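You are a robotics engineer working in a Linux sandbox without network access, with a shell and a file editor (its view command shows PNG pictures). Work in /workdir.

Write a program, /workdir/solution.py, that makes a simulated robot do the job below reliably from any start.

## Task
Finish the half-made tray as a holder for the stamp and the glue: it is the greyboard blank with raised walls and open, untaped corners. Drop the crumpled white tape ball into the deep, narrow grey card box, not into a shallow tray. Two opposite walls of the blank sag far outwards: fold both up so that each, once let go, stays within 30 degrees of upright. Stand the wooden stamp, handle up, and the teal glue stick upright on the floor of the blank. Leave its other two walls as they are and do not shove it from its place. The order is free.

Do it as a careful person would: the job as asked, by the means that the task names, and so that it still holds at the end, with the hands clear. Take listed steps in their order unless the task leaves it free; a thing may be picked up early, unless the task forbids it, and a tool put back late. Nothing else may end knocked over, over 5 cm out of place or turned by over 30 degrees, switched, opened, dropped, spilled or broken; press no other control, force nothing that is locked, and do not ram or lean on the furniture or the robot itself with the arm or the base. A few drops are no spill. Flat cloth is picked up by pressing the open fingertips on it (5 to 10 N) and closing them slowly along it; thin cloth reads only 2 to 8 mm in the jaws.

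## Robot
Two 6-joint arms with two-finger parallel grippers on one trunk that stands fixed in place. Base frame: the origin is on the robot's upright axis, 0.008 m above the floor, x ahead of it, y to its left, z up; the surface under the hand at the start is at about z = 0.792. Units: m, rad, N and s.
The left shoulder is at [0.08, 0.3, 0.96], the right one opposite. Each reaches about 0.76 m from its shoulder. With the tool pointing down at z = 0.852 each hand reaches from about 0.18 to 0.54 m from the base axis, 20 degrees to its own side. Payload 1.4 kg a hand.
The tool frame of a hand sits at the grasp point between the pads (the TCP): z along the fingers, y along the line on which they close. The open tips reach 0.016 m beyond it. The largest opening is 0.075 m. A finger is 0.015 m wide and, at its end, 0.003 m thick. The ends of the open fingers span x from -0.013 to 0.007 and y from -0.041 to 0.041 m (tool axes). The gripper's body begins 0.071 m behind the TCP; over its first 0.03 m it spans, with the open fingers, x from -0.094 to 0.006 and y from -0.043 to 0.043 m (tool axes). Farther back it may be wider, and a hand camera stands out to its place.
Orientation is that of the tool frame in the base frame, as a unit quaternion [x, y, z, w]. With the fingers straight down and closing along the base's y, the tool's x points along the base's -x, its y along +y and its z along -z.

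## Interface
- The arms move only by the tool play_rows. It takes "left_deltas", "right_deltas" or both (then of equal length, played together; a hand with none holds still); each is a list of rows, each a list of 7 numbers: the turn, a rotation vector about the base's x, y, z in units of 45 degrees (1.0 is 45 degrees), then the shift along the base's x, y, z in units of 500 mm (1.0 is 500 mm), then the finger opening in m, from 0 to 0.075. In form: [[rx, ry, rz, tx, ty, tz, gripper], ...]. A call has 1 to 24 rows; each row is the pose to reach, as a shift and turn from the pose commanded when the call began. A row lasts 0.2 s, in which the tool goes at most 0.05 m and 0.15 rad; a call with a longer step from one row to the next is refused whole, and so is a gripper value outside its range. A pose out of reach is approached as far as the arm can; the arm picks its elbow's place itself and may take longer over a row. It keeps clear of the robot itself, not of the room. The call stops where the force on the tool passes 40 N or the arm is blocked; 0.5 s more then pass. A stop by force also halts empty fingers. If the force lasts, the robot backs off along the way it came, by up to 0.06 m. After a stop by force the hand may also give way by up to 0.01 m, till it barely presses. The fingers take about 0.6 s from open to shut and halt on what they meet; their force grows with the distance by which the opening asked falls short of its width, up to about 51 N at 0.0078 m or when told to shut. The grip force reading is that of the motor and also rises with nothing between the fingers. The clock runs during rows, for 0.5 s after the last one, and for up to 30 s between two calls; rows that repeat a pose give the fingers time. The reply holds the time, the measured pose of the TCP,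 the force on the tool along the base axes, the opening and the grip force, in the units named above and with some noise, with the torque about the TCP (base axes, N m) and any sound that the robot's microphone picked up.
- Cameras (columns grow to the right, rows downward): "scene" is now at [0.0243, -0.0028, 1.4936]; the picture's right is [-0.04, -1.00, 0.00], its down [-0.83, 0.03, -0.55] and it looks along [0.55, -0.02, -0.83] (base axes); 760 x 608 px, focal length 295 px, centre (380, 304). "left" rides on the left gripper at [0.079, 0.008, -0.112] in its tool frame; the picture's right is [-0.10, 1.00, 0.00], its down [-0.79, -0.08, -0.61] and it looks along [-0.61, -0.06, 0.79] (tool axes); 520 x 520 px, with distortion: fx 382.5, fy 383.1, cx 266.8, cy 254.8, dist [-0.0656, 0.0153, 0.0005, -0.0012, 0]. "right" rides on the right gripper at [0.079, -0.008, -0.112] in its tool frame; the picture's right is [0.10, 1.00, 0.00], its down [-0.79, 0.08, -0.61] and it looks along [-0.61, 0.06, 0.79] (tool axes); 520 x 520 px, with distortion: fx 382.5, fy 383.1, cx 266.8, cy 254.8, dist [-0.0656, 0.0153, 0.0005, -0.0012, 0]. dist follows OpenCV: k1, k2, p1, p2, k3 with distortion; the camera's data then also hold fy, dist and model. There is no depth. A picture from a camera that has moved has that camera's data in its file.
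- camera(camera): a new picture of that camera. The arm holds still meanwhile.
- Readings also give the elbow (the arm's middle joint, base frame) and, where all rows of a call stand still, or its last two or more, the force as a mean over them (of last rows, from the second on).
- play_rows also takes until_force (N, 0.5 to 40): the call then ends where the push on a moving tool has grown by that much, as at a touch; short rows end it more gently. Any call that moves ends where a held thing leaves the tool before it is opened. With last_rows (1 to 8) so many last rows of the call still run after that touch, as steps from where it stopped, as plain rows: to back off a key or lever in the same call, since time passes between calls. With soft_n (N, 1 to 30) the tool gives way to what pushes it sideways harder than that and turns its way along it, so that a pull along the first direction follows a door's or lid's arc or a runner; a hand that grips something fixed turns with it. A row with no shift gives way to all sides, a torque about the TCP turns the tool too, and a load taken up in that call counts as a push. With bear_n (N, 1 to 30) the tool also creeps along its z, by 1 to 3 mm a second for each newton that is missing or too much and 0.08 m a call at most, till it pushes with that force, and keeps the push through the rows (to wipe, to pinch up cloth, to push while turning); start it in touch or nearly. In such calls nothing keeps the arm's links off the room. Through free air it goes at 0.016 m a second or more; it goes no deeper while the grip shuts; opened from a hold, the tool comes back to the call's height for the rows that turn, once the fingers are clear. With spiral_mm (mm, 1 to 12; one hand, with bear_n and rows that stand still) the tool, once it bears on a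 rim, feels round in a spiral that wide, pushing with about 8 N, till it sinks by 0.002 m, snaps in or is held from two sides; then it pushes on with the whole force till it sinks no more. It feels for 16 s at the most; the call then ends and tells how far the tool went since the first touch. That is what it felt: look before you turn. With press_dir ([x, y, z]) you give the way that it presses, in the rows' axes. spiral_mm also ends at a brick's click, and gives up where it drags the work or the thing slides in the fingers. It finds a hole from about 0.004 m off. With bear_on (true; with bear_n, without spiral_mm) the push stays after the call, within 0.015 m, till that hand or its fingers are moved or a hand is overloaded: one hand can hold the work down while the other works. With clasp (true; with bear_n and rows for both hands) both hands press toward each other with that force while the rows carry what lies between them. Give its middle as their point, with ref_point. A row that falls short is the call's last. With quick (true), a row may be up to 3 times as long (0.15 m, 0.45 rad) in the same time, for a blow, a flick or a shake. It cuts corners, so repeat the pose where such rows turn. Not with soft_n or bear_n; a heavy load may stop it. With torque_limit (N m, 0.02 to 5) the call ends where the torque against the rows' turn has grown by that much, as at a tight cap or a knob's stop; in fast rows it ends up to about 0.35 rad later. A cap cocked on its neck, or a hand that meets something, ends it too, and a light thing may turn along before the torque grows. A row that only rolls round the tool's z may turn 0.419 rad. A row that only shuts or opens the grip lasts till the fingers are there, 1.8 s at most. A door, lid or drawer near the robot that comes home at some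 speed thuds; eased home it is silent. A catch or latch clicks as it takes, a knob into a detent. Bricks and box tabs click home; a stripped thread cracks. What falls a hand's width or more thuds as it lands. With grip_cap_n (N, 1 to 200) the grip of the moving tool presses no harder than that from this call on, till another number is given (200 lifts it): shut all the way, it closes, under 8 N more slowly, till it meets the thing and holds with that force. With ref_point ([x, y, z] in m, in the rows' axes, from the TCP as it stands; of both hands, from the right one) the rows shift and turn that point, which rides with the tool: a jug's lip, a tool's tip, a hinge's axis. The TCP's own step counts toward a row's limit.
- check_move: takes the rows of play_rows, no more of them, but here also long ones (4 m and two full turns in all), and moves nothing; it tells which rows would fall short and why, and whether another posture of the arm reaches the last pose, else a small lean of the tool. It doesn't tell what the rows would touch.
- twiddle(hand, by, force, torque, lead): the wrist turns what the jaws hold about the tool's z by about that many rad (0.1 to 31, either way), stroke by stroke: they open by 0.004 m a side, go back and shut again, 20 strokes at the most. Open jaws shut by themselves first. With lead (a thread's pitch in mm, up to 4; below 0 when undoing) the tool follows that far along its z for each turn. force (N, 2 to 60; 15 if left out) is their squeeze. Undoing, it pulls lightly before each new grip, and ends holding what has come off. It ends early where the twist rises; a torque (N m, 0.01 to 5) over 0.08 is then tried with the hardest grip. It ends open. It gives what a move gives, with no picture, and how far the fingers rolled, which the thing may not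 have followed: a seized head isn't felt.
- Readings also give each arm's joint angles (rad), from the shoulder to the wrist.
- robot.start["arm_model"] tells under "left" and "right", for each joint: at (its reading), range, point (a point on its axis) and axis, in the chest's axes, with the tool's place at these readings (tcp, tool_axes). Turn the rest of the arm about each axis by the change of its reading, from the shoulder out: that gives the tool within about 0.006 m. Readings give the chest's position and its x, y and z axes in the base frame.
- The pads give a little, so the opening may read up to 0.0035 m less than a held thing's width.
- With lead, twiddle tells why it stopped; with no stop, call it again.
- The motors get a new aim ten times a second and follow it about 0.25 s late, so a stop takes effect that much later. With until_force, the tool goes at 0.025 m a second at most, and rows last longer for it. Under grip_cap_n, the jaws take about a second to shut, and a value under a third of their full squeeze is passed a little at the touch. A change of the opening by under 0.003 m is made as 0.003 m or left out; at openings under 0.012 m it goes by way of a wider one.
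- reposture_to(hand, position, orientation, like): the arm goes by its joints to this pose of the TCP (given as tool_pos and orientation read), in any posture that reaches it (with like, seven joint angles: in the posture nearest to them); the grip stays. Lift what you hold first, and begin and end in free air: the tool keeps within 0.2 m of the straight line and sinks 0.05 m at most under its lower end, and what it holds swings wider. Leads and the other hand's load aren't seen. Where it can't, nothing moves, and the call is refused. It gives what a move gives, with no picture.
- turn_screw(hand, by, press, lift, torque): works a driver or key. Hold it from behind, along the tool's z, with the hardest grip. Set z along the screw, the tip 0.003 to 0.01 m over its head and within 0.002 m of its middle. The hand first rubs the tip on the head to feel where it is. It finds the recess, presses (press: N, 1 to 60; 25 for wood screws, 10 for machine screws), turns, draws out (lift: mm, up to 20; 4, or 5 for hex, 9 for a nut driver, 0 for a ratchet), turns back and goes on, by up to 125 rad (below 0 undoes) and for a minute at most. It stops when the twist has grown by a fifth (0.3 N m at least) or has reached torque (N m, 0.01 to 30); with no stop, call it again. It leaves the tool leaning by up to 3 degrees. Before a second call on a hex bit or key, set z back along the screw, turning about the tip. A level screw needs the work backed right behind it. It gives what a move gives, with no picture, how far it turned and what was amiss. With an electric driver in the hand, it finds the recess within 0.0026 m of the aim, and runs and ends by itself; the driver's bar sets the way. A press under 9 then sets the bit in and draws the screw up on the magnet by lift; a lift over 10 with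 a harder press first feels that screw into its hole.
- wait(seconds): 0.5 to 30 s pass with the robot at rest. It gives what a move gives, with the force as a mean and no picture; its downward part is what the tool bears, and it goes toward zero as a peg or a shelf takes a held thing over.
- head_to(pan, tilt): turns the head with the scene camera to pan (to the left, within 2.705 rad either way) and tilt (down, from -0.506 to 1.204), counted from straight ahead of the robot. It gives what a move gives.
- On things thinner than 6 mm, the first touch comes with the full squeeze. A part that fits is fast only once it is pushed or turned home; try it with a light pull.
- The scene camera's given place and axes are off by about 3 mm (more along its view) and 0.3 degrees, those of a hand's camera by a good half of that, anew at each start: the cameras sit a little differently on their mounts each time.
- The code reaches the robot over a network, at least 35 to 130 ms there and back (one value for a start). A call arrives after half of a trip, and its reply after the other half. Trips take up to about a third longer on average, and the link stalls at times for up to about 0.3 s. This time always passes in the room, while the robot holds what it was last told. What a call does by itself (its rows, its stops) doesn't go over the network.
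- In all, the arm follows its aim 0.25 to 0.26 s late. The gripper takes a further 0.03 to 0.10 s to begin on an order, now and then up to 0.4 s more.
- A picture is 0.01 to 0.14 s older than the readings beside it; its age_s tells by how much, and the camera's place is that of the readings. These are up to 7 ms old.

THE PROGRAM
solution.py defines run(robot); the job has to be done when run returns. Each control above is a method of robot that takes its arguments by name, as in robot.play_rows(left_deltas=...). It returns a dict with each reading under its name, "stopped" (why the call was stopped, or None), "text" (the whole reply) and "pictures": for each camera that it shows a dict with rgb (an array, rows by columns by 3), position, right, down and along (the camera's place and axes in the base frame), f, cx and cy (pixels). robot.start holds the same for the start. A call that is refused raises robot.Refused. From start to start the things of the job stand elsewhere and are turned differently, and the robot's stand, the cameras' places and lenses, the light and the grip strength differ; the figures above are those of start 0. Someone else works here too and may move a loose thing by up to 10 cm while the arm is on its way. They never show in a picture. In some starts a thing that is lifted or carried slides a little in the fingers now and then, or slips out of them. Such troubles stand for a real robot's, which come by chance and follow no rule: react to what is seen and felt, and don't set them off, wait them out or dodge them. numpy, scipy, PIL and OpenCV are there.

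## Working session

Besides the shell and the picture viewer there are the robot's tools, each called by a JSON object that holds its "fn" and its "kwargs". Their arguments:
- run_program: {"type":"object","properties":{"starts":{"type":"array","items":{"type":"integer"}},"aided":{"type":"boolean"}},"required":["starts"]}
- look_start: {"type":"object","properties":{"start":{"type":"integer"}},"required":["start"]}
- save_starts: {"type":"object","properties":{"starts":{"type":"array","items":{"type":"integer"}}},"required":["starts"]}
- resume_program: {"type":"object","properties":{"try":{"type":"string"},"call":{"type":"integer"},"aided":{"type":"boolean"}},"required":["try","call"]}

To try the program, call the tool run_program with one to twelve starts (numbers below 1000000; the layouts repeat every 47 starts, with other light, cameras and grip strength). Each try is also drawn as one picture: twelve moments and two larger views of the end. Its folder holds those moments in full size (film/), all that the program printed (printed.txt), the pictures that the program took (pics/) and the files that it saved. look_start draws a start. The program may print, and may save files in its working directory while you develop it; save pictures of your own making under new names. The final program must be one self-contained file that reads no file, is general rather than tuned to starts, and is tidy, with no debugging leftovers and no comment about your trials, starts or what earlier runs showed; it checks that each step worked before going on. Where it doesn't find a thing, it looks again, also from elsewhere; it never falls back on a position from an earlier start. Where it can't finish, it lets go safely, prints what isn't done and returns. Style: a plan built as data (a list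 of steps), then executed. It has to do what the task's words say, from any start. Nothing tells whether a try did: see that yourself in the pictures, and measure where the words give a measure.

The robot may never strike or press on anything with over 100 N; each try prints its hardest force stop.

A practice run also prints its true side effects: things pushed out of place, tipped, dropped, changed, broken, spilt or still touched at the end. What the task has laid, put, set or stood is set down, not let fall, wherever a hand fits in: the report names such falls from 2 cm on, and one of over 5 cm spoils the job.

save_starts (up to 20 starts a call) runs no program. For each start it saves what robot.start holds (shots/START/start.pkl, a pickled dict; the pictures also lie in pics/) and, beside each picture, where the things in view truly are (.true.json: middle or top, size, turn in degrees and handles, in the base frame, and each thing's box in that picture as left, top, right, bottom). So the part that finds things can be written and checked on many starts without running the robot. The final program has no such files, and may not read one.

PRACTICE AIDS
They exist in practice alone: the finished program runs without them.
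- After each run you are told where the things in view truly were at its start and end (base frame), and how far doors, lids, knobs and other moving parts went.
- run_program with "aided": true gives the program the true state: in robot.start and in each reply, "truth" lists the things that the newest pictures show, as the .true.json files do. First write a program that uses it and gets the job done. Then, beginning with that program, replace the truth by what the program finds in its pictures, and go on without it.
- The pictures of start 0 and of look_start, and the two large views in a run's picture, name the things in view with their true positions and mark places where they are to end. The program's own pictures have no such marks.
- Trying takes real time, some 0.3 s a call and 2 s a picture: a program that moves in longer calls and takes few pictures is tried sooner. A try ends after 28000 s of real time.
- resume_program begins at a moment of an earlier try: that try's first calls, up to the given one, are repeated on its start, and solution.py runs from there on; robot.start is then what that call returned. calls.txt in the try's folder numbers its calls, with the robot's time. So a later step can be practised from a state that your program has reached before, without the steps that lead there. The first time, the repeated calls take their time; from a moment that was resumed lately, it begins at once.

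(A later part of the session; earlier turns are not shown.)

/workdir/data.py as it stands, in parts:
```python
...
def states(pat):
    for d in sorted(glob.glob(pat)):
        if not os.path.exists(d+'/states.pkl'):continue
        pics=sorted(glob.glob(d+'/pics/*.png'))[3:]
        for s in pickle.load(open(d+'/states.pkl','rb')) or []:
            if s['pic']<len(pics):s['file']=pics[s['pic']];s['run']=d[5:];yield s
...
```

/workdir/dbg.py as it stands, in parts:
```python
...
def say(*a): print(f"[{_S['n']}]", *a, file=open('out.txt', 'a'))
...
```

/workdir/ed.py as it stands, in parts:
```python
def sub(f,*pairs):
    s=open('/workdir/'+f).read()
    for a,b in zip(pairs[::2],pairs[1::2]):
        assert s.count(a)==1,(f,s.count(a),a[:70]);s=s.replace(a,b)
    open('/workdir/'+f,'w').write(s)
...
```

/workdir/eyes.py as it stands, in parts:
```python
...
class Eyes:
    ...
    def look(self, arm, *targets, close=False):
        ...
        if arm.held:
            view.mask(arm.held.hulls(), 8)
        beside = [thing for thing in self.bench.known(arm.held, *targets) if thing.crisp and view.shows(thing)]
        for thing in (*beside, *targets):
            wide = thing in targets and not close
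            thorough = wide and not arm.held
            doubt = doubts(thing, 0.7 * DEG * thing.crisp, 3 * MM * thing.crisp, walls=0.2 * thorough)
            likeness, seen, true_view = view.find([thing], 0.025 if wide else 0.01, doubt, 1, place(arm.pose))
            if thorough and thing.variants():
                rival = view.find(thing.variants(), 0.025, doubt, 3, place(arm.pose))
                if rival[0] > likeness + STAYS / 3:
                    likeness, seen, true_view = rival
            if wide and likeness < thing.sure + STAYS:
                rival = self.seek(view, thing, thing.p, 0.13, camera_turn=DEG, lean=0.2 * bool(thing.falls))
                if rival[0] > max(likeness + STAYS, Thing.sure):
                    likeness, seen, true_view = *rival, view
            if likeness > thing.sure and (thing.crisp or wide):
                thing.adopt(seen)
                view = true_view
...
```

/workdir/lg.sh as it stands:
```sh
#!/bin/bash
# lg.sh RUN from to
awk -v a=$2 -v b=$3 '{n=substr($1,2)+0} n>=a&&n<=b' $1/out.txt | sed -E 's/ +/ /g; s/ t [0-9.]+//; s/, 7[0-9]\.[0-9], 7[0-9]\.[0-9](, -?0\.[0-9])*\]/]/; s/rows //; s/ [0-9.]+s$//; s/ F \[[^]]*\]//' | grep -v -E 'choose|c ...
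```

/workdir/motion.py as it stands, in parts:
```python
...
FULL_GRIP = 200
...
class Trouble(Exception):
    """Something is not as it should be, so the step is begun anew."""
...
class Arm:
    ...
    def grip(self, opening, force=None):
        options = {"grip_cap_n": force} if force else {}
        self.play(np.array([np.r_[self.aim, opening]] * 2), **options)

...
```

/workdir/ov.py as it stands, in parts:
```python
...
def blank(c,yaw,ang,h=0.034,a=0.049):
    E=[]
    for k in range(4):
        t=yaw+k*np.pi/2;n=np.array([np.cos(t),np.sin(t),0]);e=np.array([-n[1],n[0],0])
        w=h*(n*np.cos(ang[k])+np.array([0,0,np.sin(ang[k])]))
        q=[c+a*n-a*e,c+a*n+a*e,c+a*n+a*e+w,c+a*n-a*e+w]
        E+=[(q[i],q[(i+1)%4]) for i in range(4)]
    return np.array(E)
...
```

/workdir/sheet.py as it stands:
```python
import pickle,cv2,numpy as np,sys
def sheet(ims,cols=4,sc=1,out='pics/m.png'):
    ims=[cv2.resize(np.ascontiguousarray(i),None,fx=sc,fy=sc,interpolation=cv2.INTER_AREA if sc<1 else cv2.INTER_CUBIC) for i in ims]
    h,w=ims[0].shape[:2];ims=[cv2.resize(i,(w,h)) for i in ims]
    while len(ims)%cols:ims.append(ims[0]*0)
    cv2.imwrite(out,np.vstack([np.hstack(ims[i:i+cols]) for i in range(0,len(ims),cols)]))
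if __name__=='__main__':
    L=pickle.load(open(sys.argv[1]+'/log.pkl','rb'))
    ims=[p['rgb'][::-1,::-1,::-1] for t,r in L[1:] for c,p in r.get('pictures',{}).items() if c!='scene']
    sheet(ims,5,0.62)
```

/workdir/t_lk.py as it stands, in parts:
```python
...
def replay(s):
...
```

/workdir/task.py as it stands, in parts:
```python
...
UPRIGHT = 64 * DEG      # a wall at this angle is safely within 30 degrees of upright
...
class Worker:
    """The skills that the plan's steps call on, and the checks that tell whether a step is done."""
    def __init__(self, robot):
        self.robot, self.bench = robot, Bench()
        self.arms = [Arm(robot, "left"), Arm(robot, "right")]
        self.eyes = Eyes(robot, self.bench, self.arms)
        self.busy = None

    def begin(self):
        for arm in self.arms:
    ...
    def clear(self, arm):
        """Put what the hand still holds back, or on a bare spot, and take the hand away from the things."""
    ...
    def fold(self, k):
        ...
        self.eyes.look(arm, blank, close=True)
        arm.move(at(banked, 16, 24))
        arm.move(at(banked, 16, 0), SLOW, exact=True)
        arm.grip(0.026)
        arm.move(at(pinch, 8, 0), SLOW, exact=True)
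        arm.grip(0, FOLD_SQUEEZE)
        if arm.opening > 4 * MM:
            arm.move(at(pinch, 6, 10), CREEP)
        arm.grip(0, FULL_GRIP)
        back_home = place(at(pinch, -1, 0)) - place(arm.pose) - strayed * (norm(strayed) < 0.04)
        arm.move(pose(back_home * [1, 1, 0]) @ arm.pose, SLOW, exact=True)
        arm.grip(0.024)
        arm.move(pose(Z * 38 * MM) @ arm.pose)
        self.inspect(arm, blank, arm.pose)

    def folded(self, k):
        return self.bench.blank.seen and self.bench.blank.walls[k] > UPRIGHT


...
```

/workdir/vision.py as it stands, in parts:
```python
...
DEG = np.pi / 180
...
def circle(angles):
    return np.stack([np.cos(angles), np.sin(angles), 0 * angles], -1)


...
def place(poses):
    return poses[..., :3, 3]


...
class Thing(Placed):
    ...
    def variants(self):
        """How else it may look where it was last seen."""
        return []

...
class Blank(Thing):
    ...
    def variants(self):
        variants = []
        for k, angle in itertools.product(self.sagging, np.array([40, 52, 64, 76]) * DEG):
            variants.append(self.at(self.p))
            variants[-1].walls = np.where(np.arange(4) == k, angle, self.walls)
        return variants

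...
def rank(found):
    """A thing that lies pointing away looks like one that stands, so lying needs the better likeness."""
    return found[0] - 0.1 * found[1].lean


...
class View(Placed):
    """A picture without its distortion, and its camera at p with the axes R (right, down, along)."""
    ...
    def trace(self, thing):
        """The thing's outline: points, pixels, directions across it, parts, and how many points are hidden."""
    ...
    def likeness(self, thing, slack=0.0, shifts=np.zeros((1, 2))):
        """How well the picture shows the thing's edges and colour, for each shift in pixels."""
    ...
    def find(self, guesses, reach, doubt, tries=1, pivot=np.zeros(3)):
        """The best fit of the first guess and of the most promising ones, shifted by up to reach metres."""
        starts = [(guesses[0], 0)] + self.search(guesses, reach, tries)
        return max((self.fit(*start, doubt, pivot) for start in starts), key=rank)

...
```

```bash
cd /workdir && ./lg.sh runs/029_start200018 50 104 190; cat show.py
```

```text
[50] find blank x1 0.71 at [581.8 -24.7 810.9] moved [-0.1 0.2 0. ] lean 0 [72.6 37.2 72.9 75.2]
[50] find box x1 0.49 at [594.4 117.2 824.2] moved [1.6 0.8 0. ] lean 0
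[50] find box x544 0.49 at [594.5 117.2 824.2] moved [ 384.1 -254.2 0. ] lean 0
[50] find stamp x1 0.69 at [688.1 -93.5 831.7] moved [ 1.6 -0.9 0. ] lean 0
[50] find glue x1 0.60 at [537. 213.5 842.7] moved [-0.1 -0. 0. ] lean 0
[50] find ball x1 0.15 at [606.9 125.2 816.2] moved [3.6 1.8 0. ] lean 0
[50] find ball x35 0.56 at [605.8 124.4 816.2] moved [ 388. -127.6 0. ] lean 0
[50] fold 1
[51] left 19 [518.4 10. 928.9] open 0.0749 0.1 []
[51] measure left
[52] find blank x3 0.69 at [578.4 -28.3 810.9] moved [-3.5 -3.7 0. ] lean 0 [72.6 37.2 72.9 75.2]
[52] find blank x3 0.70 at [578.6 -28. 810.9] moved [-3.2 -3.4 0. ] lean 0 [72.6 37.2 72.9 75.2]
[52] find blank x3 0.70 at [576.5 -27.6 810.9] moved [-5.3 -2.9 0. ] lean 0 [72.6 37.2 72.9 75.2]
[52] find blank x3 0.69 at [578. -28.9 810.9] moved [-3.8 -4.2 0. ] lean 0 [72.6 37.2 72.9 75.2]
[52] arm [-0.4 -0.7 -0.8] [0. 1.2 1.3] table 794.2
[53] left 4 [504.5 -15. 932. ] open 0.0749 0.1 []
[53] look left blank
[54] find stamp x1 0.74 at [ 686.1 -100.2 831.7] moved [-2.1 -6.7 0. ] lean 0
[54] find blank x1 0.71 at [576. -30.6 810.9] moved [-2. -1.8 0. ] lean 0 [72.5 37.5 72.7 74.3]
[54] find blank x8 0.72 at [576.1 -30.7 810.9] moved [-2. -1.8 0. ] lean 0 [72.5 37.5 72.7 73.7]
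[54] arm [ 0. -0.3 -2. ] [0.1 1.3 1.2] table 794.2
[55] left 6 [558.8 28.1 862.5] open 0.0355 0.0 []
[55] look left blank
[56] find stamp x1 0.48 at [680.9 -96.6 831.7] moved [-5.2 3.7 0. ] lean 0
[56] find blank x1 0.77 at [577.2 -30.6 810.9] moved [1.2 0. 0. ] lean 0 [72.5 37.5 72.7 74.3]
[56] arm [ 0.2 -0.4 -1.4] [0.1 1.3 1.2] table 794.2
[57] left 2 [558.6 35.4 837.4] open 0.0355 0.0 []
[58] left 4 [559.3 35.4 816.1] open 0.0355 0.1 []
[59] left 1 [561.7 35.9 817.1] open 0.0355 0.1 []
[60] left 2 [562.2 35.4 817.2] open 0.0264 0.1 []
[61] left 2 [561.3 28.6 817.1] open 0.0264 0.0 []
[62] left 2 [567.3 21.4 828.1] open 0.0012 14.9 []
[63] left 2 [567.3 21.4 828.2] open 0.0012 15.6 []
[64] left 4 [564.2 20. 829.2] open 0.0012 14.6 []
[65] left 1 [562.7 19.7 829.4] open 0.0012 15.2 []
[66] left 2 [563.7 21. 829.9] open 0.024 0.0 []
[67] left 3 [564.1 22.1 866.2] open 0.024 0.0 []
[68] left 3 [502.9 -14.9 930.7] open 0.0749 0.1 []
[68] look left blank
[69] find stamp x1 0.71 at [ 685.1 -100.1 831.7] moved [ 4.2 -3.6 0. ] lean 0
[69] find blank x1 0.62 at [576.8 -28. 810.9] moved [-0.4 2.6 0. ] lean 0 [72.3 37.6 72.8 73.9]
[69] find blank x8 0.63 at [576.9 -28.1 810.9] moved [-0.3 2.6 0. ] lean 0 [72.3 37.5 72.8 73.5]
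[69] arm [ 0.5 -1. -2.2] [0.3 1.2 1.2] table 794.2
[69] clear left
[70] left 19 [186.5 524.5 995.5] open 0.0749 0.0 []
[70] survey
[71] find blank x1 0.64 at [582.9 -21.8 810.9] moved [6.1 6.2 0. ] lean 0 [72.3 37.6 72.8 73.9]
[71] find box x1 0.50 at [594.5 117.1 824.2] moved [ 0. -0.1 0. ] lean 0
[71] find stamp x1 0.69 at [688.3 -93.6 831.7] moved [3.2 6.6 0. ] lean 0
[71] find glue x1 0.61 at [537.1 213.5 842.7] moved [0.1 0. 0. ] lean 0
[71] find ball x1 0.34 at [606.9 124.7 816.2] moved [1.1 0.3 0. ] lean 0
[71] find ball x35 0.33 at [606.9 124.7 816.2] moved [ 387.4 -128.4 0. ] lean 0
[71] fold 1
[72] left 19 [510.4 -9.2 932.5] open 0.0749 0.0 []
[72] look left blank
[73] find stamp x1 0.66 at [685. -98.2 831.7] moved [-3.3 -4.7 0. ] lean 0
[73] find blank x1 0.63 at [577.6 -26.7 810.9] moved [-5.4 -5. 0. ] lean 0 [72.1 36.1 72.7 74.4]
[73] find blank x8 0.63 at [577.7 -26.8 810.9] moved [-5.3 -5. 0. ] lean 0 [72.1 36. 72.7 73.9]
[73] arm [ 0.2 -0.5 -1.7] [0.1 1.2 1.2] table 794.2
[74] left 5 [546.6 31.3 864.9] open 0.036 0.0 []
[74] look left blank
[75] find stamp x1 0.60 at [679.4 -95.8 831.7] moved [-5.5 2.4 0. ] lean 0
[75] find blank x1 0.62 at [578.7 -27.8 810.9] moved [ 1.1 -1.1 0. ] lean 0 [72.1 36.1 72.7 74.4]
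[75] arm [ 0.7 -0.3 -1. ] [0.2 1.3 1.1] table 794.2
[76] left 2 [546.3 39.3 839.3] open 0.036 0.1 []
[77] left 4 [546.7 37.4 816.5] open 0.036 0.1 []
[78] left 2 [545.8 38.3 815.1] open 0.0259 0.0 []
[79] left 2 [548.4 30.9 816.1] open 0.0259 0.0 []
[80] left 2 [548.5 29. 817.4] open 0.001 24.3 []
[81] left 2 [548.5 29. 817.4] open 0.001 23.7 []
[82] left 2 [547.6 18.4 818.4] open 0.001 24.0 []
[83] left 2 [548.3 19.7 818.7] open 0.024 0.0 []
[84] left 3 [549. 20.9 858.1] open 0.024 0.0 []
[85] left 4 [504.5 -11.1 930.8] open 0.0744 0.0 []
[85] look left blank
[86] find stamp x1 0.70 at [ 685.1 -100.1 831.7] moved [ 5.7 -4.3 0. ] lean 0
[86] find blank x1 0.62 at [575.8 -28.2 810.9] moved [-2.9 -0.4 0. ] lean 0 [71.9 36.3 72.8 74.5]
[86] find blank x8 0.63 at [575.9 -28.2 810.9] moved [-2.8 -0.4 0. ] lean 0 [71.9 36.1 72.7 73.6]
[86] arm [ 0.1 -0.1 -1.1] [0.1 1.2 1.2] table 794.2
[86] clear left
[87] left 19 [186.5 523.4 995.3] open 0.0744 0.0 []
[87] survey
[88] find blank x1 0.65 at [581. -22.4 810.9] moved [5.2 5.8 0. ] lean 0 [71.9 36.3 72.8 74.5]
[88] find box x1 0.51 at [594.4 117.1 824.2] moved [-0.1 -0. 0. ] lean 0
[88] find stamp x1 0.69 at [688.2 -93.5 831.7] moved [3. 6.5 0. ] lean 0
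[88] find glue x1 0.61 at [537. 213.6 842.7] moved [-0.1 0. 0. ] lean 0
[88] find ball x1 0.33 at [606.9 124.8 816.2] moved [0. 0.2 0. ] lean 0
[88] find ball x35 0.33 at [606.9 124.8 816.2] moved [ 386.5 -128.7 0. ] lean 0
[88] fold 1
[89] left 19 [506.4 -9.1 929.9] open 0.0744 0.1 []
[89] look left blank
[90] find stamp x1 0.65 at [686.6 -98.9 831.7] moved [-1.6 -5.3 0. ] lean 0
[90] find blank x1 0.65 at [576.6 -27.1 810.9] moved [-4.3 -4.7 0. ] lean 0 [71.7 35.8 72.7 74.4]
[90] find blank x8 0.64 at [576.6 -27.1 810.9] moved [-4.3 -4.7 0. ] lean 0 [71.7 36.2 72.7 74.4]
[90] arm [ 0.3 -0. -1.7] [0.1 1.2 1.2] table 794.2
[91] left 4 [543.9 29.6 864.3] open 0.0355 0.0 []
[91] look left blank
[92] find stamp x1 0.62 at [684.1 -96.8 831.7] moved [-2.6 2.1 0. ] lean 0
[92] find blank x1 0.61 at [577.4 -27.2 810.9] moved [ 0.7 -0.1 0. ] lean 0 [71.7 35.8 72.7 74.4]
[92] arm [ 0.6 0.2 -1.6] [0.1 1.3 1.1] table 794.2
[93] left 2 [544.5 38.8 839.6] open 0.0355 0.1 []
[94] left 4 [544.8 37.6 818.7] open 0.0355 0.1 []
[95] left 1 [545.8 38.5 818.2] open 0.0355 0.0 []
[96] left 2 [546.8 37.5 818.8] open 0.0264 0.1 []
[97] left 2 [545.9 30.5 817.6] open 0.0264 0.1 []
[98] left 2 [546.9 28.5 818.5] open 0.0012 14.9 []
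[99] left 2 [546.9 28.5 818.5] open 0.0012 15.1 []
[100] left 2 [548.9 19.2 819.7] open 0.0012 14.8 []
[101] left 2 [549.3 19.7 820.1] open 0.024 0.0 []
[102] left 3 [550.4 21.2 857.8] open 0.024 0.1 []
[103] left 4 [503.8 -11.2 930.6] open 0.0749 0.0 []
[103] look left blank
[104] find stamp x1 0.69 at [685.8 -99.9 831.7] moved [ 1.7 -3.1 0. ] lean 0
[104] find blank x1 0.63 at [578. -26.6 810.9] moved [0.6 0.6 0. ] lean 0 [71.7 38.8 72.5 73.6]
[104] find blank x8 0.71 at [577.7 -26.5 810.9] moved [0.4 0.7 0. ] lean 0 [71.7 76.4 72.7 73.5]
[104] arm [ 0.3 -0.1 -1.6] [0.1 1.2 1.2] table 794.2
[104] clear left
import json,sys,pickle,cv2,numpy as np,glob
from sheet import sheet
d=sys.argv[1];F=pickle.load(open(d+'/finds.pkl','rb'));sel=[int(a) for a in sys.argv[2:]]
ims=[]
for j,f in enumerate(sorted(glob.glob(d+'/pics/*.png'))[3:]):
    n=f.split('/')[-1][:-4];k=([x[0][1] for x in F if x[0][0]==j]+[0])[0];n=f'[{k}] '+n
    if (sel and k not in sel) or (not sel and ('scene' in n)):continue
    im=cv2.imread(f);J=json.load(open(f[:-3]+'json'));im=cv2.undistort(im,np.array([[J['f'],0,J['cx']],[0,J['fy'],J['cy']],[0,0,1]]),np.array(J['dist'],float)) if 'dist' in J else im;scene='scene' in n;z=1;txt=[n];o=np.zeros(2)
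    if scene:
        c=[x[3].mean(0) for x in F if 'scene' in x[0] and x[1]=='blank'][0];z=2;o=np.maximum(c-[150,130],0).astype(int)
        im=cv2.resize(im[o[1]:o[1]+260,o[0]:o[0]+260],(520,520),interpolation=cv2.INTER_CUBIC);o=o-.25
    for p,name,like,px,free in F:
        if p[0]!=j:continue
        txt.append(f'{name} {like:.2f}')
        for u,fr in zip((px-o)*z,free):
            if abs(u).max()<2000:cv2.circle(im,tuple((u*16).astype(int)),10 if scene else 18,(0,0,255) if fr else (255,0,0),-1,cv2.LINE_AA,4)
    if not scene:im=im[::-1,::-1].copy()
    for i,t in enumerate(txt):cv2.putText(im,t,(4,20+20*i),0,.65,(0,255,255),2)
    ims.append(im)
sheet(ims,min(len(ims),4 if len(ims)<=8 else 5),0.8 if len(ims)<=4 else 0.62)
```

```bash
cd /workdir && python3 show.py runs/029_start200018 54 56 69 75 86 92 104 && ./lg.sh runs/029_start200018 33 48 190; grep -n "" runs/029_start200018/calls.txt | sed -n 57,68p | cut -c1-250
```

```text
[33] find box x1 0.70 at [593.6 116.1 824.2] moved [-0.9 -1.1 0. ] lean 0
[33] find stamp x1 0.69 at [688.7 -93.5 831.7] moved [ 0.5 -0.1 0. ] lean 0
[33] find blank x1 0.76 at [581.7 -24.9 810.9] moved [-0.3 -0.9 0. ] lean 0 [72.7 37.7 72.4 37.7]
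[33] find blank x8 0.76 at [581.6 -24.9 810.9] moved [-0.4 -0.9 0. ] lean 0 [72.6 38.2 72.5 37.7]
[33] arm [ 1.2 -2. -0.1] [-0.3 -1.4 0.6] table 794.2
[34] right 4 [587.2 -86.1 859.2] open 0.0528 0.2 []
[34] look right blank
[35] find stamp x1 0.73 at [692.5 -93.5 831.7] moved [ 3.8 -0. 0. ] lean 0
[35] find blank x1 0.58 at [582.1 -24.3 810.9] moved [0.4 0.6 0. ] lean 0 [72.7 37.7 72.4 37.7]
[35] arm [ 2. -2.2 0.8] [-0.2 -1.5 0.7] table 794.2
[36] right 2 [587.5 -92.4 838.2] open 0.036 0.0 []
[37] right 4 [587.3 -92.5 813.9] open 0.036 0.0 []
[38] right 2 [588. -91.7 813.3] open 0.0271 0.4 []
[39] right 2 [587.8 -85.2 814.8] open 0.0271 0.1 []
[40] right 2 [593.6 -78.6 823.2] open 0.0005 46.1 []
[41] right 2 [593.6 -78.6 823.2] open 0.0005 45.7 []
[42] right 4 [590.2 -76.1 824.6] open 0.0005 45.9 []
[43] right 1 [588.5 -75.5 824.3] open 0.0005 46.4 []
[44] right 1 [588. -75.6 824. ] open 0.0005 45.6 []
[45] right 2 [588. -76.3 824.4] open 0.0235 0.0 []
[46] right 3 [586.7 -77.8 861. ] open 0.0235 0.1 []
[47] right 3 [516.1 -39.9 935.1] open 0.0749 0.0 []
[47] look right blank
[48] find box x1 0.67 at [592.8 116.5 824.2] moved [-0.8 0.3 0. ] lean 0
[48] find stamp x1 0.67 at [686.5 -92.6 831.7] moved [-6. 0.9 0. ] lean 0
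[48] find blank x1 0.56 at [582. -24.7 810.9] moved [-0.1 -0.4 0. ] lean 0 [72.7 37.1 72.7 49.1]
[48] find blank x8 0.72 at [581.9 -24.9 810.9] moved [-0.2 -0.6 0. ] lean 0 [72.6 37.2 72.9 75.2]
[48] arm [ 1.8 -1.8 -0.2] [-0.2 -1.4 0.6] table 794.2
[48] clear right
57:57 117.9 s play_rows
58:58 119.3 s play_rows
59:59 120.1 s play_rows
60:60 121.3 s play_rows
61:61 122.3 s play_rows
62:62 124.7 s play_rows
63:63 125.7 s play_rows
64:64 127.0 s play_rows
65:65 127.8 s play_rows
66:66 129.9 s play_rows
67:67 131.1 s play_rows
68:68 132.3 s play_rows
```

View /workdir/pics/m.png

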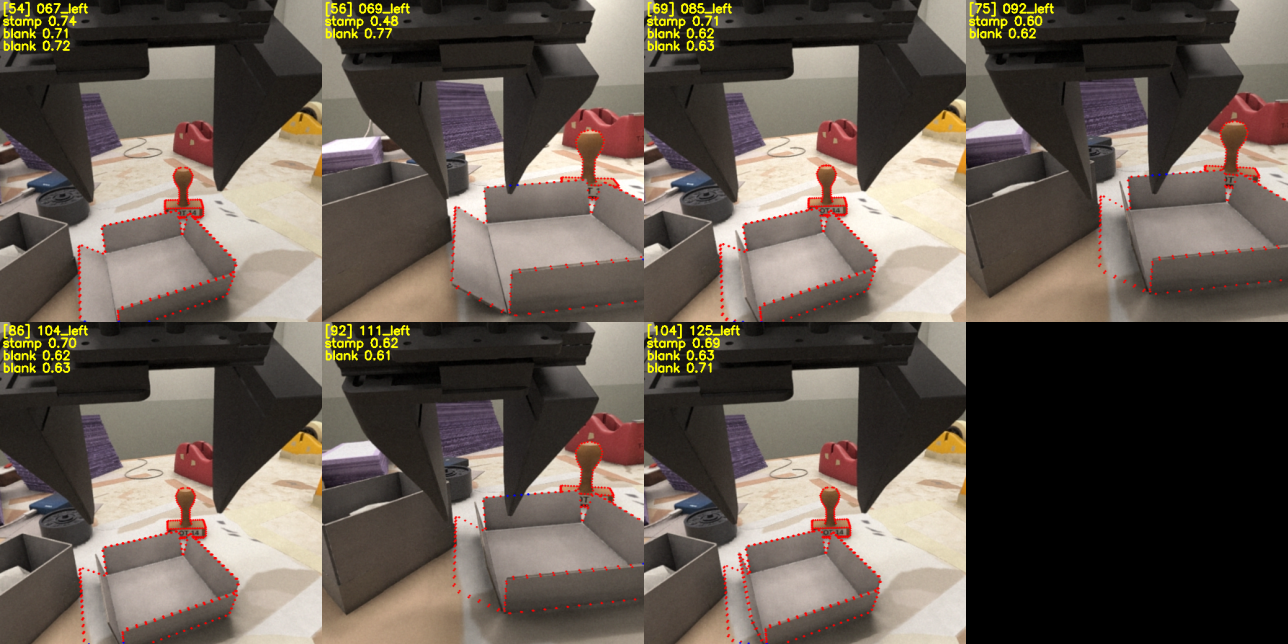

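```bash
cd /workdir && cat t_lk.py ed.py
```

```text
# replay looks
from data import *
import types
rob=types.SimpleNamespace(start=pickle.load(open('shots/0/start.pkl','rb')));LK={s:Arm(rob,s).linkage for s in('left','right')}
class R:
    def __init__(s,J):s.J=J
    def camera(s,camera):return {'pictures':{camera:s.J}}
def replay(s):
    B=believed(s)
    for t in B.things:t.met=True
    E=Eyes.__new__(Eyes);E.bench=B;E.robot=R(load(s['file']));a=s['arm']
    arm=Arm.__new__(Arm);arm.__dict__.update(a);arm.linkage=LK[a['side']];arm.held=a['held'] and getattr(B,a['held'])
    err=None
    try:E.look(arm,*[getattr(B,n) for n in s['targets']],**s['kw'])
    except Trouble as e:err=e
    return B,arm,err
if __name__=='__main__':
  _f=View.find;L=[]
  def f(self,g,*a,**k):
    r=_f(self,g,*a,**k)
    if r[1].name=='blank':L.append((len(g),round(r[0],2),(r[1].walls[1::2]/DEG).round()))
    return r
  View.find=f;n=0
  for s in states(sys.argv[1]):
    if s['what']!='look' or 'blank' not in s.get('targets',[]):continue
    L.clear();B,arm,err=replay(s);w=B.blank.walls[1::2]/DEG;n+=1
    if err or (np.minimum(abs(w-39),abs(w-75.5))>6).any() or (w<s['things']['blank'][2][1::2]/DEG-10).any():print(s['run'],s['call'],err,s['things']['blank'][2][1::2]/DEG,L,flush=True)
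  print(n)
def sub(f,*pairs):
    s=open('/workdir/'+f).read()
    for a,b in zip(pairs[::2],pairs[1::2]):
        assert s.count(a)==1,(f,s.count(a),a[:70]);s=s.replace(a,b)
    open('/workdir/'+f,'w').write(s)
def block(f,start,end,new):
    s=open('/workdir/'+f).read();i=s.index(start);j=s.index(end,i+1) if end else len(s)
    open('/workdir/'+f,'w').write(s[:i]+new+s[j:])
```

```bash
cd /workdir && python3 - <<'E'
from ed import *
sub('eyes.py','''            if thorough and thing.variants():
                rival = view.find(thing.variants(), 0.025, doubt, 3, place(arm.pose))
''','''            variants = thing.variants() if thorough else []
            if variants:
                rival = view.find(variants, 0.025, doubt, len(variants), place(arm.pose))
''')
E
cat data.py; cat > t_lk2.py <<'E'
from t_lk import *
_f=View.fit;L=[]
def f(self,g,*a,**k):
    r=_f(self,g,*a,**k)
    if r[1].name=='blank':L.append((r[0],r[1].walls[1::2]/DEG))
    return r
View.fit=f;M=[]
for s in states(sys.argv[1]):
    if s['what']!='look' or 'blank' not in s.get('targets',[]) or s['kw'].get('close') or s['arm']['held']:continue
    L.clear();B,arm,err=replay(s);w=B.blank.walls[1::2]/DEG;st=tuple(w>64)
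    mine=max(l for l,x in L if tuple(x>64)==st);oth=max([l for l,x in L if tuple(x>64)!=st] or [0]);M.append(mine-oth)
    if mine-oth<0.05 or err or (np.minimum(abs(w-39),abs(w-75.5))>6).any():print(s['run'],s['call'],err,(s['things']['blank'][2][1::2]/DEG).round(),w.round(),round(mine,2),round(oth,2),flush=True)
print(len(M),np.percentile(M,[0,5,25,50]).round(3).tolist())
E
OMP_NUM_THREADS=1 python3 t_lk2.py 'runs/029*'
```

```text
from eyes import *
import glob,json,pickle,sys,os
from PIL import Image
np.set_printoptions(precision=2,suppress=True,linewidth=200)
def load(f):
    J=json.load(open(f[:-3]+'json'));J['rgb']=np.array(Image.open(f).convert('RGB'));return J
def states(pat):
    for d in sorted(glob.glob(pat)):
        if not os.path.exists(d+'/states.pkl'):continue
        pics=sorted(glob.glob(d+'/pics/*.png'))[3:]
        for s in pickle.load(open(d+'/states.pkl','rb')) or []:
            if s['pic']<len(pics):s['file']=pics[s['pic']];s['run']=d[5:];yield s
def true_things(s):
    out={}
    for t in Bench().things:
        T=s['truth'].get(t.name)
        if T is None:continue
        z=s['truth']['blank']['centre'][2]-.001
        t.p=np.r_[T['centre'][:2],z];t.R=turn(Z*(T['yaw']+90*(t.name=='blank'))*DEG);t.up=T['centre'][2]-z;t.tilt=T['tilt']
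        if t.name=='blank':t.walls=s['things']['blank'][2]
        out[t.name]=t
    return out
def view_of(s):
    J=load(s['file']);v=View(J,[]);a=s['arm']
    if a:
        P=a['tool'] if 'tool' in a else pose(a['offset'])@a['reading']@a['twist'];v.pose=P@inv(a['reading'])@v.pose;v.tool=P
        v.mask([carried(P,x) for x in (*fingers(a['opening']),*skin(PLATE))],6)
    return v
def believed(s):
    b=Bench();b.table=s['table']
    for t in b.things:t.p,t.R,t.walls=s['things'][t.name]
    return b
029_start200010 93 None [75. 76.] [71. 76.] 0.71 0.72
029_start200013 117 None [74. 75.] [75. 73.] 0.67 0.63
029_start200014 33 None [39. 39.] [38. 38.] 0.72 0.74
029_start200018 149 None [76. 75.] [76. 74.] 0.57 0.57
029_start200038 35 None [38. 38.] [38. 38.] 0.74 0.72
029_start200038 96 None [75. 75.] [74. 76.] 0.69 0.65
65 [-0.024, 0.026, 0.075, 0.108]
```

```bash
cd /workdir && cat > t_lk3.py <<'E'
from t_lk import *
from sheet import sheet
_f=View.fit;L=[]
def f(self,g,*a,**k):
    r=_f(self,g,*a,**k)
    if r[1].name=='blank':L.append(r)
    return r
View.fit=f;ims=[]
for a in sys.argv[1:]:
  run,call=a.split('@')
  for s in states('runs/'+run):
    if s['call']!=int(call) or s['what']!='look':continue
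    L.clear();B,arm,err=replay(s);st=tuple(B.blank.walls[1::2]>64*DEG)
    mine=max([r for r in L if tuple(r[1].walls[1::2]>64*DEG)==st],key=rank);oth=max([r for r in L if tuple(r[1].walls[1::2]>64*DEG)!=st],key=rank)
    print(a,[(round(r[0],2),(r[1].walls[1::2]/DEG).round().tolist()) for r in L])
    im=mine[2].rgb[...,::-1].copy()
    for r,c in((oth,(255,0,0)),(mine,(0,0,255))):
        for u in r[2].trace(r[1])[1]:cv2.circle(im,tuple((u*16).astype(int)),14,c,-1,cv2.LINE_AA,4)
    ims.append(im[::-1,::-1][200:].copy())
sheet(ims,2,1.2)
E
OMP_NUM_THREADS=1 python3 t_lk3.py 029_start200014@33 029_start200038@35 029_start200010@93 029_start200018@149 | sed 's/np.float64//g'
```

```text
029_start200014@33 [((0.72), [38.0, 38.0]), ((0.72), [38.0, 38.0]), ((0.72), [38.0, 38.0]), ((0.72), [38.0, 38.0]), ((0.72), [38.0, 38.0]), ((0.72), [38.0, 38.0]), ((0.71), [38.0, 38.0]), ((0.7), [38.0, 41.0]), ((0.7), [41.0, 38.0]), ((0.74), [38.0, 93.0]), ((0.59), [94.0, 38.0])]
029_start200038@35 [((0.74), [38.0, 38.0]), ((0.74), [38.0, 38.0]), ((0.73), [38.0, 38.0]), ((0.73), [38.0, 38.0]), ((0.74), [38.0, 38.0]), ((0.73), [38.0, 38.0]), ((0.73), [38.0, 38.0]), ((0.72), [37.0, 90.0]), ((0.58), [38.0, 62.0]), ((0.6), [94.0, 37.0]), ((0.72), [42.0, 38.0])]
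029_start200010@93 [((0.71), [71.0, 76.0]), ((0.71), [71.0, 76.0]), ((0.71), [49.0, 76.0]), ((0.71), [65.0, 76.0]), ((0.72), [55.0, 76.0]), ((0.71), [49.0, 76.0]), ((0.71), [71.0, 76.0]), ((0.71), [72.0, 76.0]), ((0.61), [71.0, 38.0]), ((0.53), [71.0, 64.0]), ((0.56), [71.0, 48.0])]
029_start200018@149 [((0.57), [76.0, 74.0]), ((0.57), [76.0, 74.0]), ((0.57), [48.0, 73.0]), ((0.54), [76.0, 43.0]), ((0.57), [76.0, 68.0]), ((0.57), [76.0, 73.0]), ((0.57), [47.0, 73.0]), ((0.57), [76.0, 74.0]), ((0.57), [76.0, 74.0]), ((0.49), [54.0, 74.0]), ((0.57), [76.0, 74.0])]
```

View /workdir/pics/m.png

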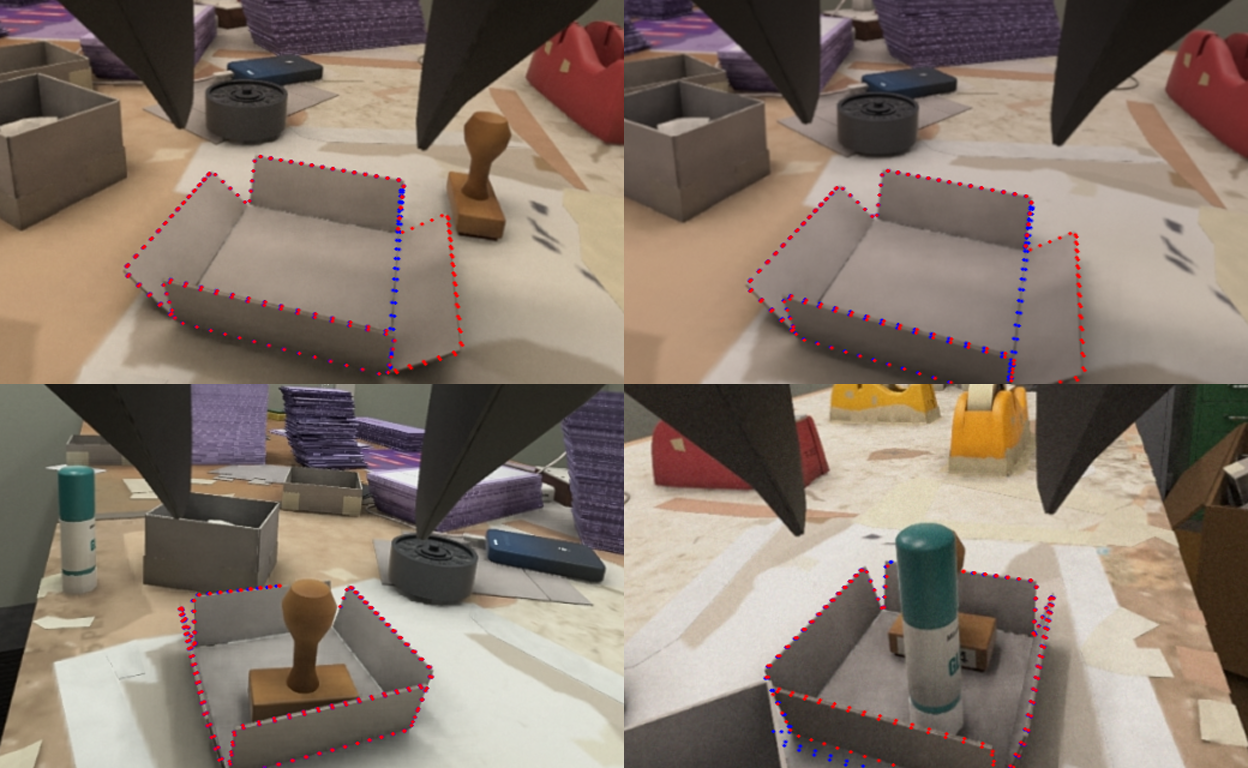

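```bash
cd /workdir && python3 - <<'E'
from ed import *
sub('vision.py','''    """A thing that lies pointing away looks like one that stands, so lying needs the better likeness."""
    return found[0] - 0.1 * found[1].lean
''','''    """An odd pose needs the better likeness: a thing that lies pointing away looks like one that stands,
    and a crease like a wall that stands edge-on."""
    return found[0] - 0.1 * (found[1].lean + np.sum(found[1].walls > 85 * DEG))
''')
sub('task.py','''        self.busy = None

''','''        self.busy = None        # the arm that is over the work
        self.creased = set()    # the walls that have been pinched upright

''','''        arm.grip(0, FULL_GRIP)
''','''        arm.grip(0, FULL_GRIP)
        self.creased.add(k)
''','''        return self.bench.blank.seen and self.bench.blank.walls[k] > UPRIGHT
''','''        blank = self.bench.blank
        return k in self.creased and blank.seen and blank.walls[k] > UPRIGHT
''')
E
OMP_NUM_THREADS=1 python3 t_lk.py 'runs/029*' & OMP_NUM_THREADS=1 python3 mock.py 3 | tail -8; wait; ./mk.sh vision.py motion.py plan.py eyes.py task.py dbg.py
```

```text
3 calls 84 rows 403 {'table': 45, 'blank': 20, 'box': 14, 'stamp': 20, 'glue': 31, 'ball': 25} 8
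147
1530 solution.py
```

```bash
cd /workdir && cat > fail.py <<'E'
_ins = Worker.inspect; _failed = set(); _clr = Worker.clear; _cf = {}
def _fins(self, arm, thing, like=None):
    _ins(self, arm, thing, like)
    if arm.held and arm.held.name not in _failed:
        _failed.add(arm.held.name); say('TROUBLE injected', arm.held.name); arm.measured = False; raise Trouble('injected')
Worker.inspect = _fins
def _fclr(self, arm):
    if arm.held and int(self.eyes.first.p[0] * 1e4) % 2 and _cf.setdefault(arm.held.name, 0) < 2:
        _cf[arm.held.name] += 1; say('TROUBLE injected clear'); raise Trouble('injected in clear')
    _clr(self, arm)
Worker.clear = _fclr
E
./mk.sh vision.py motion.py plan.py eyes.py task.py dbg.py fail.py
```

```text
1541 solution.py
```

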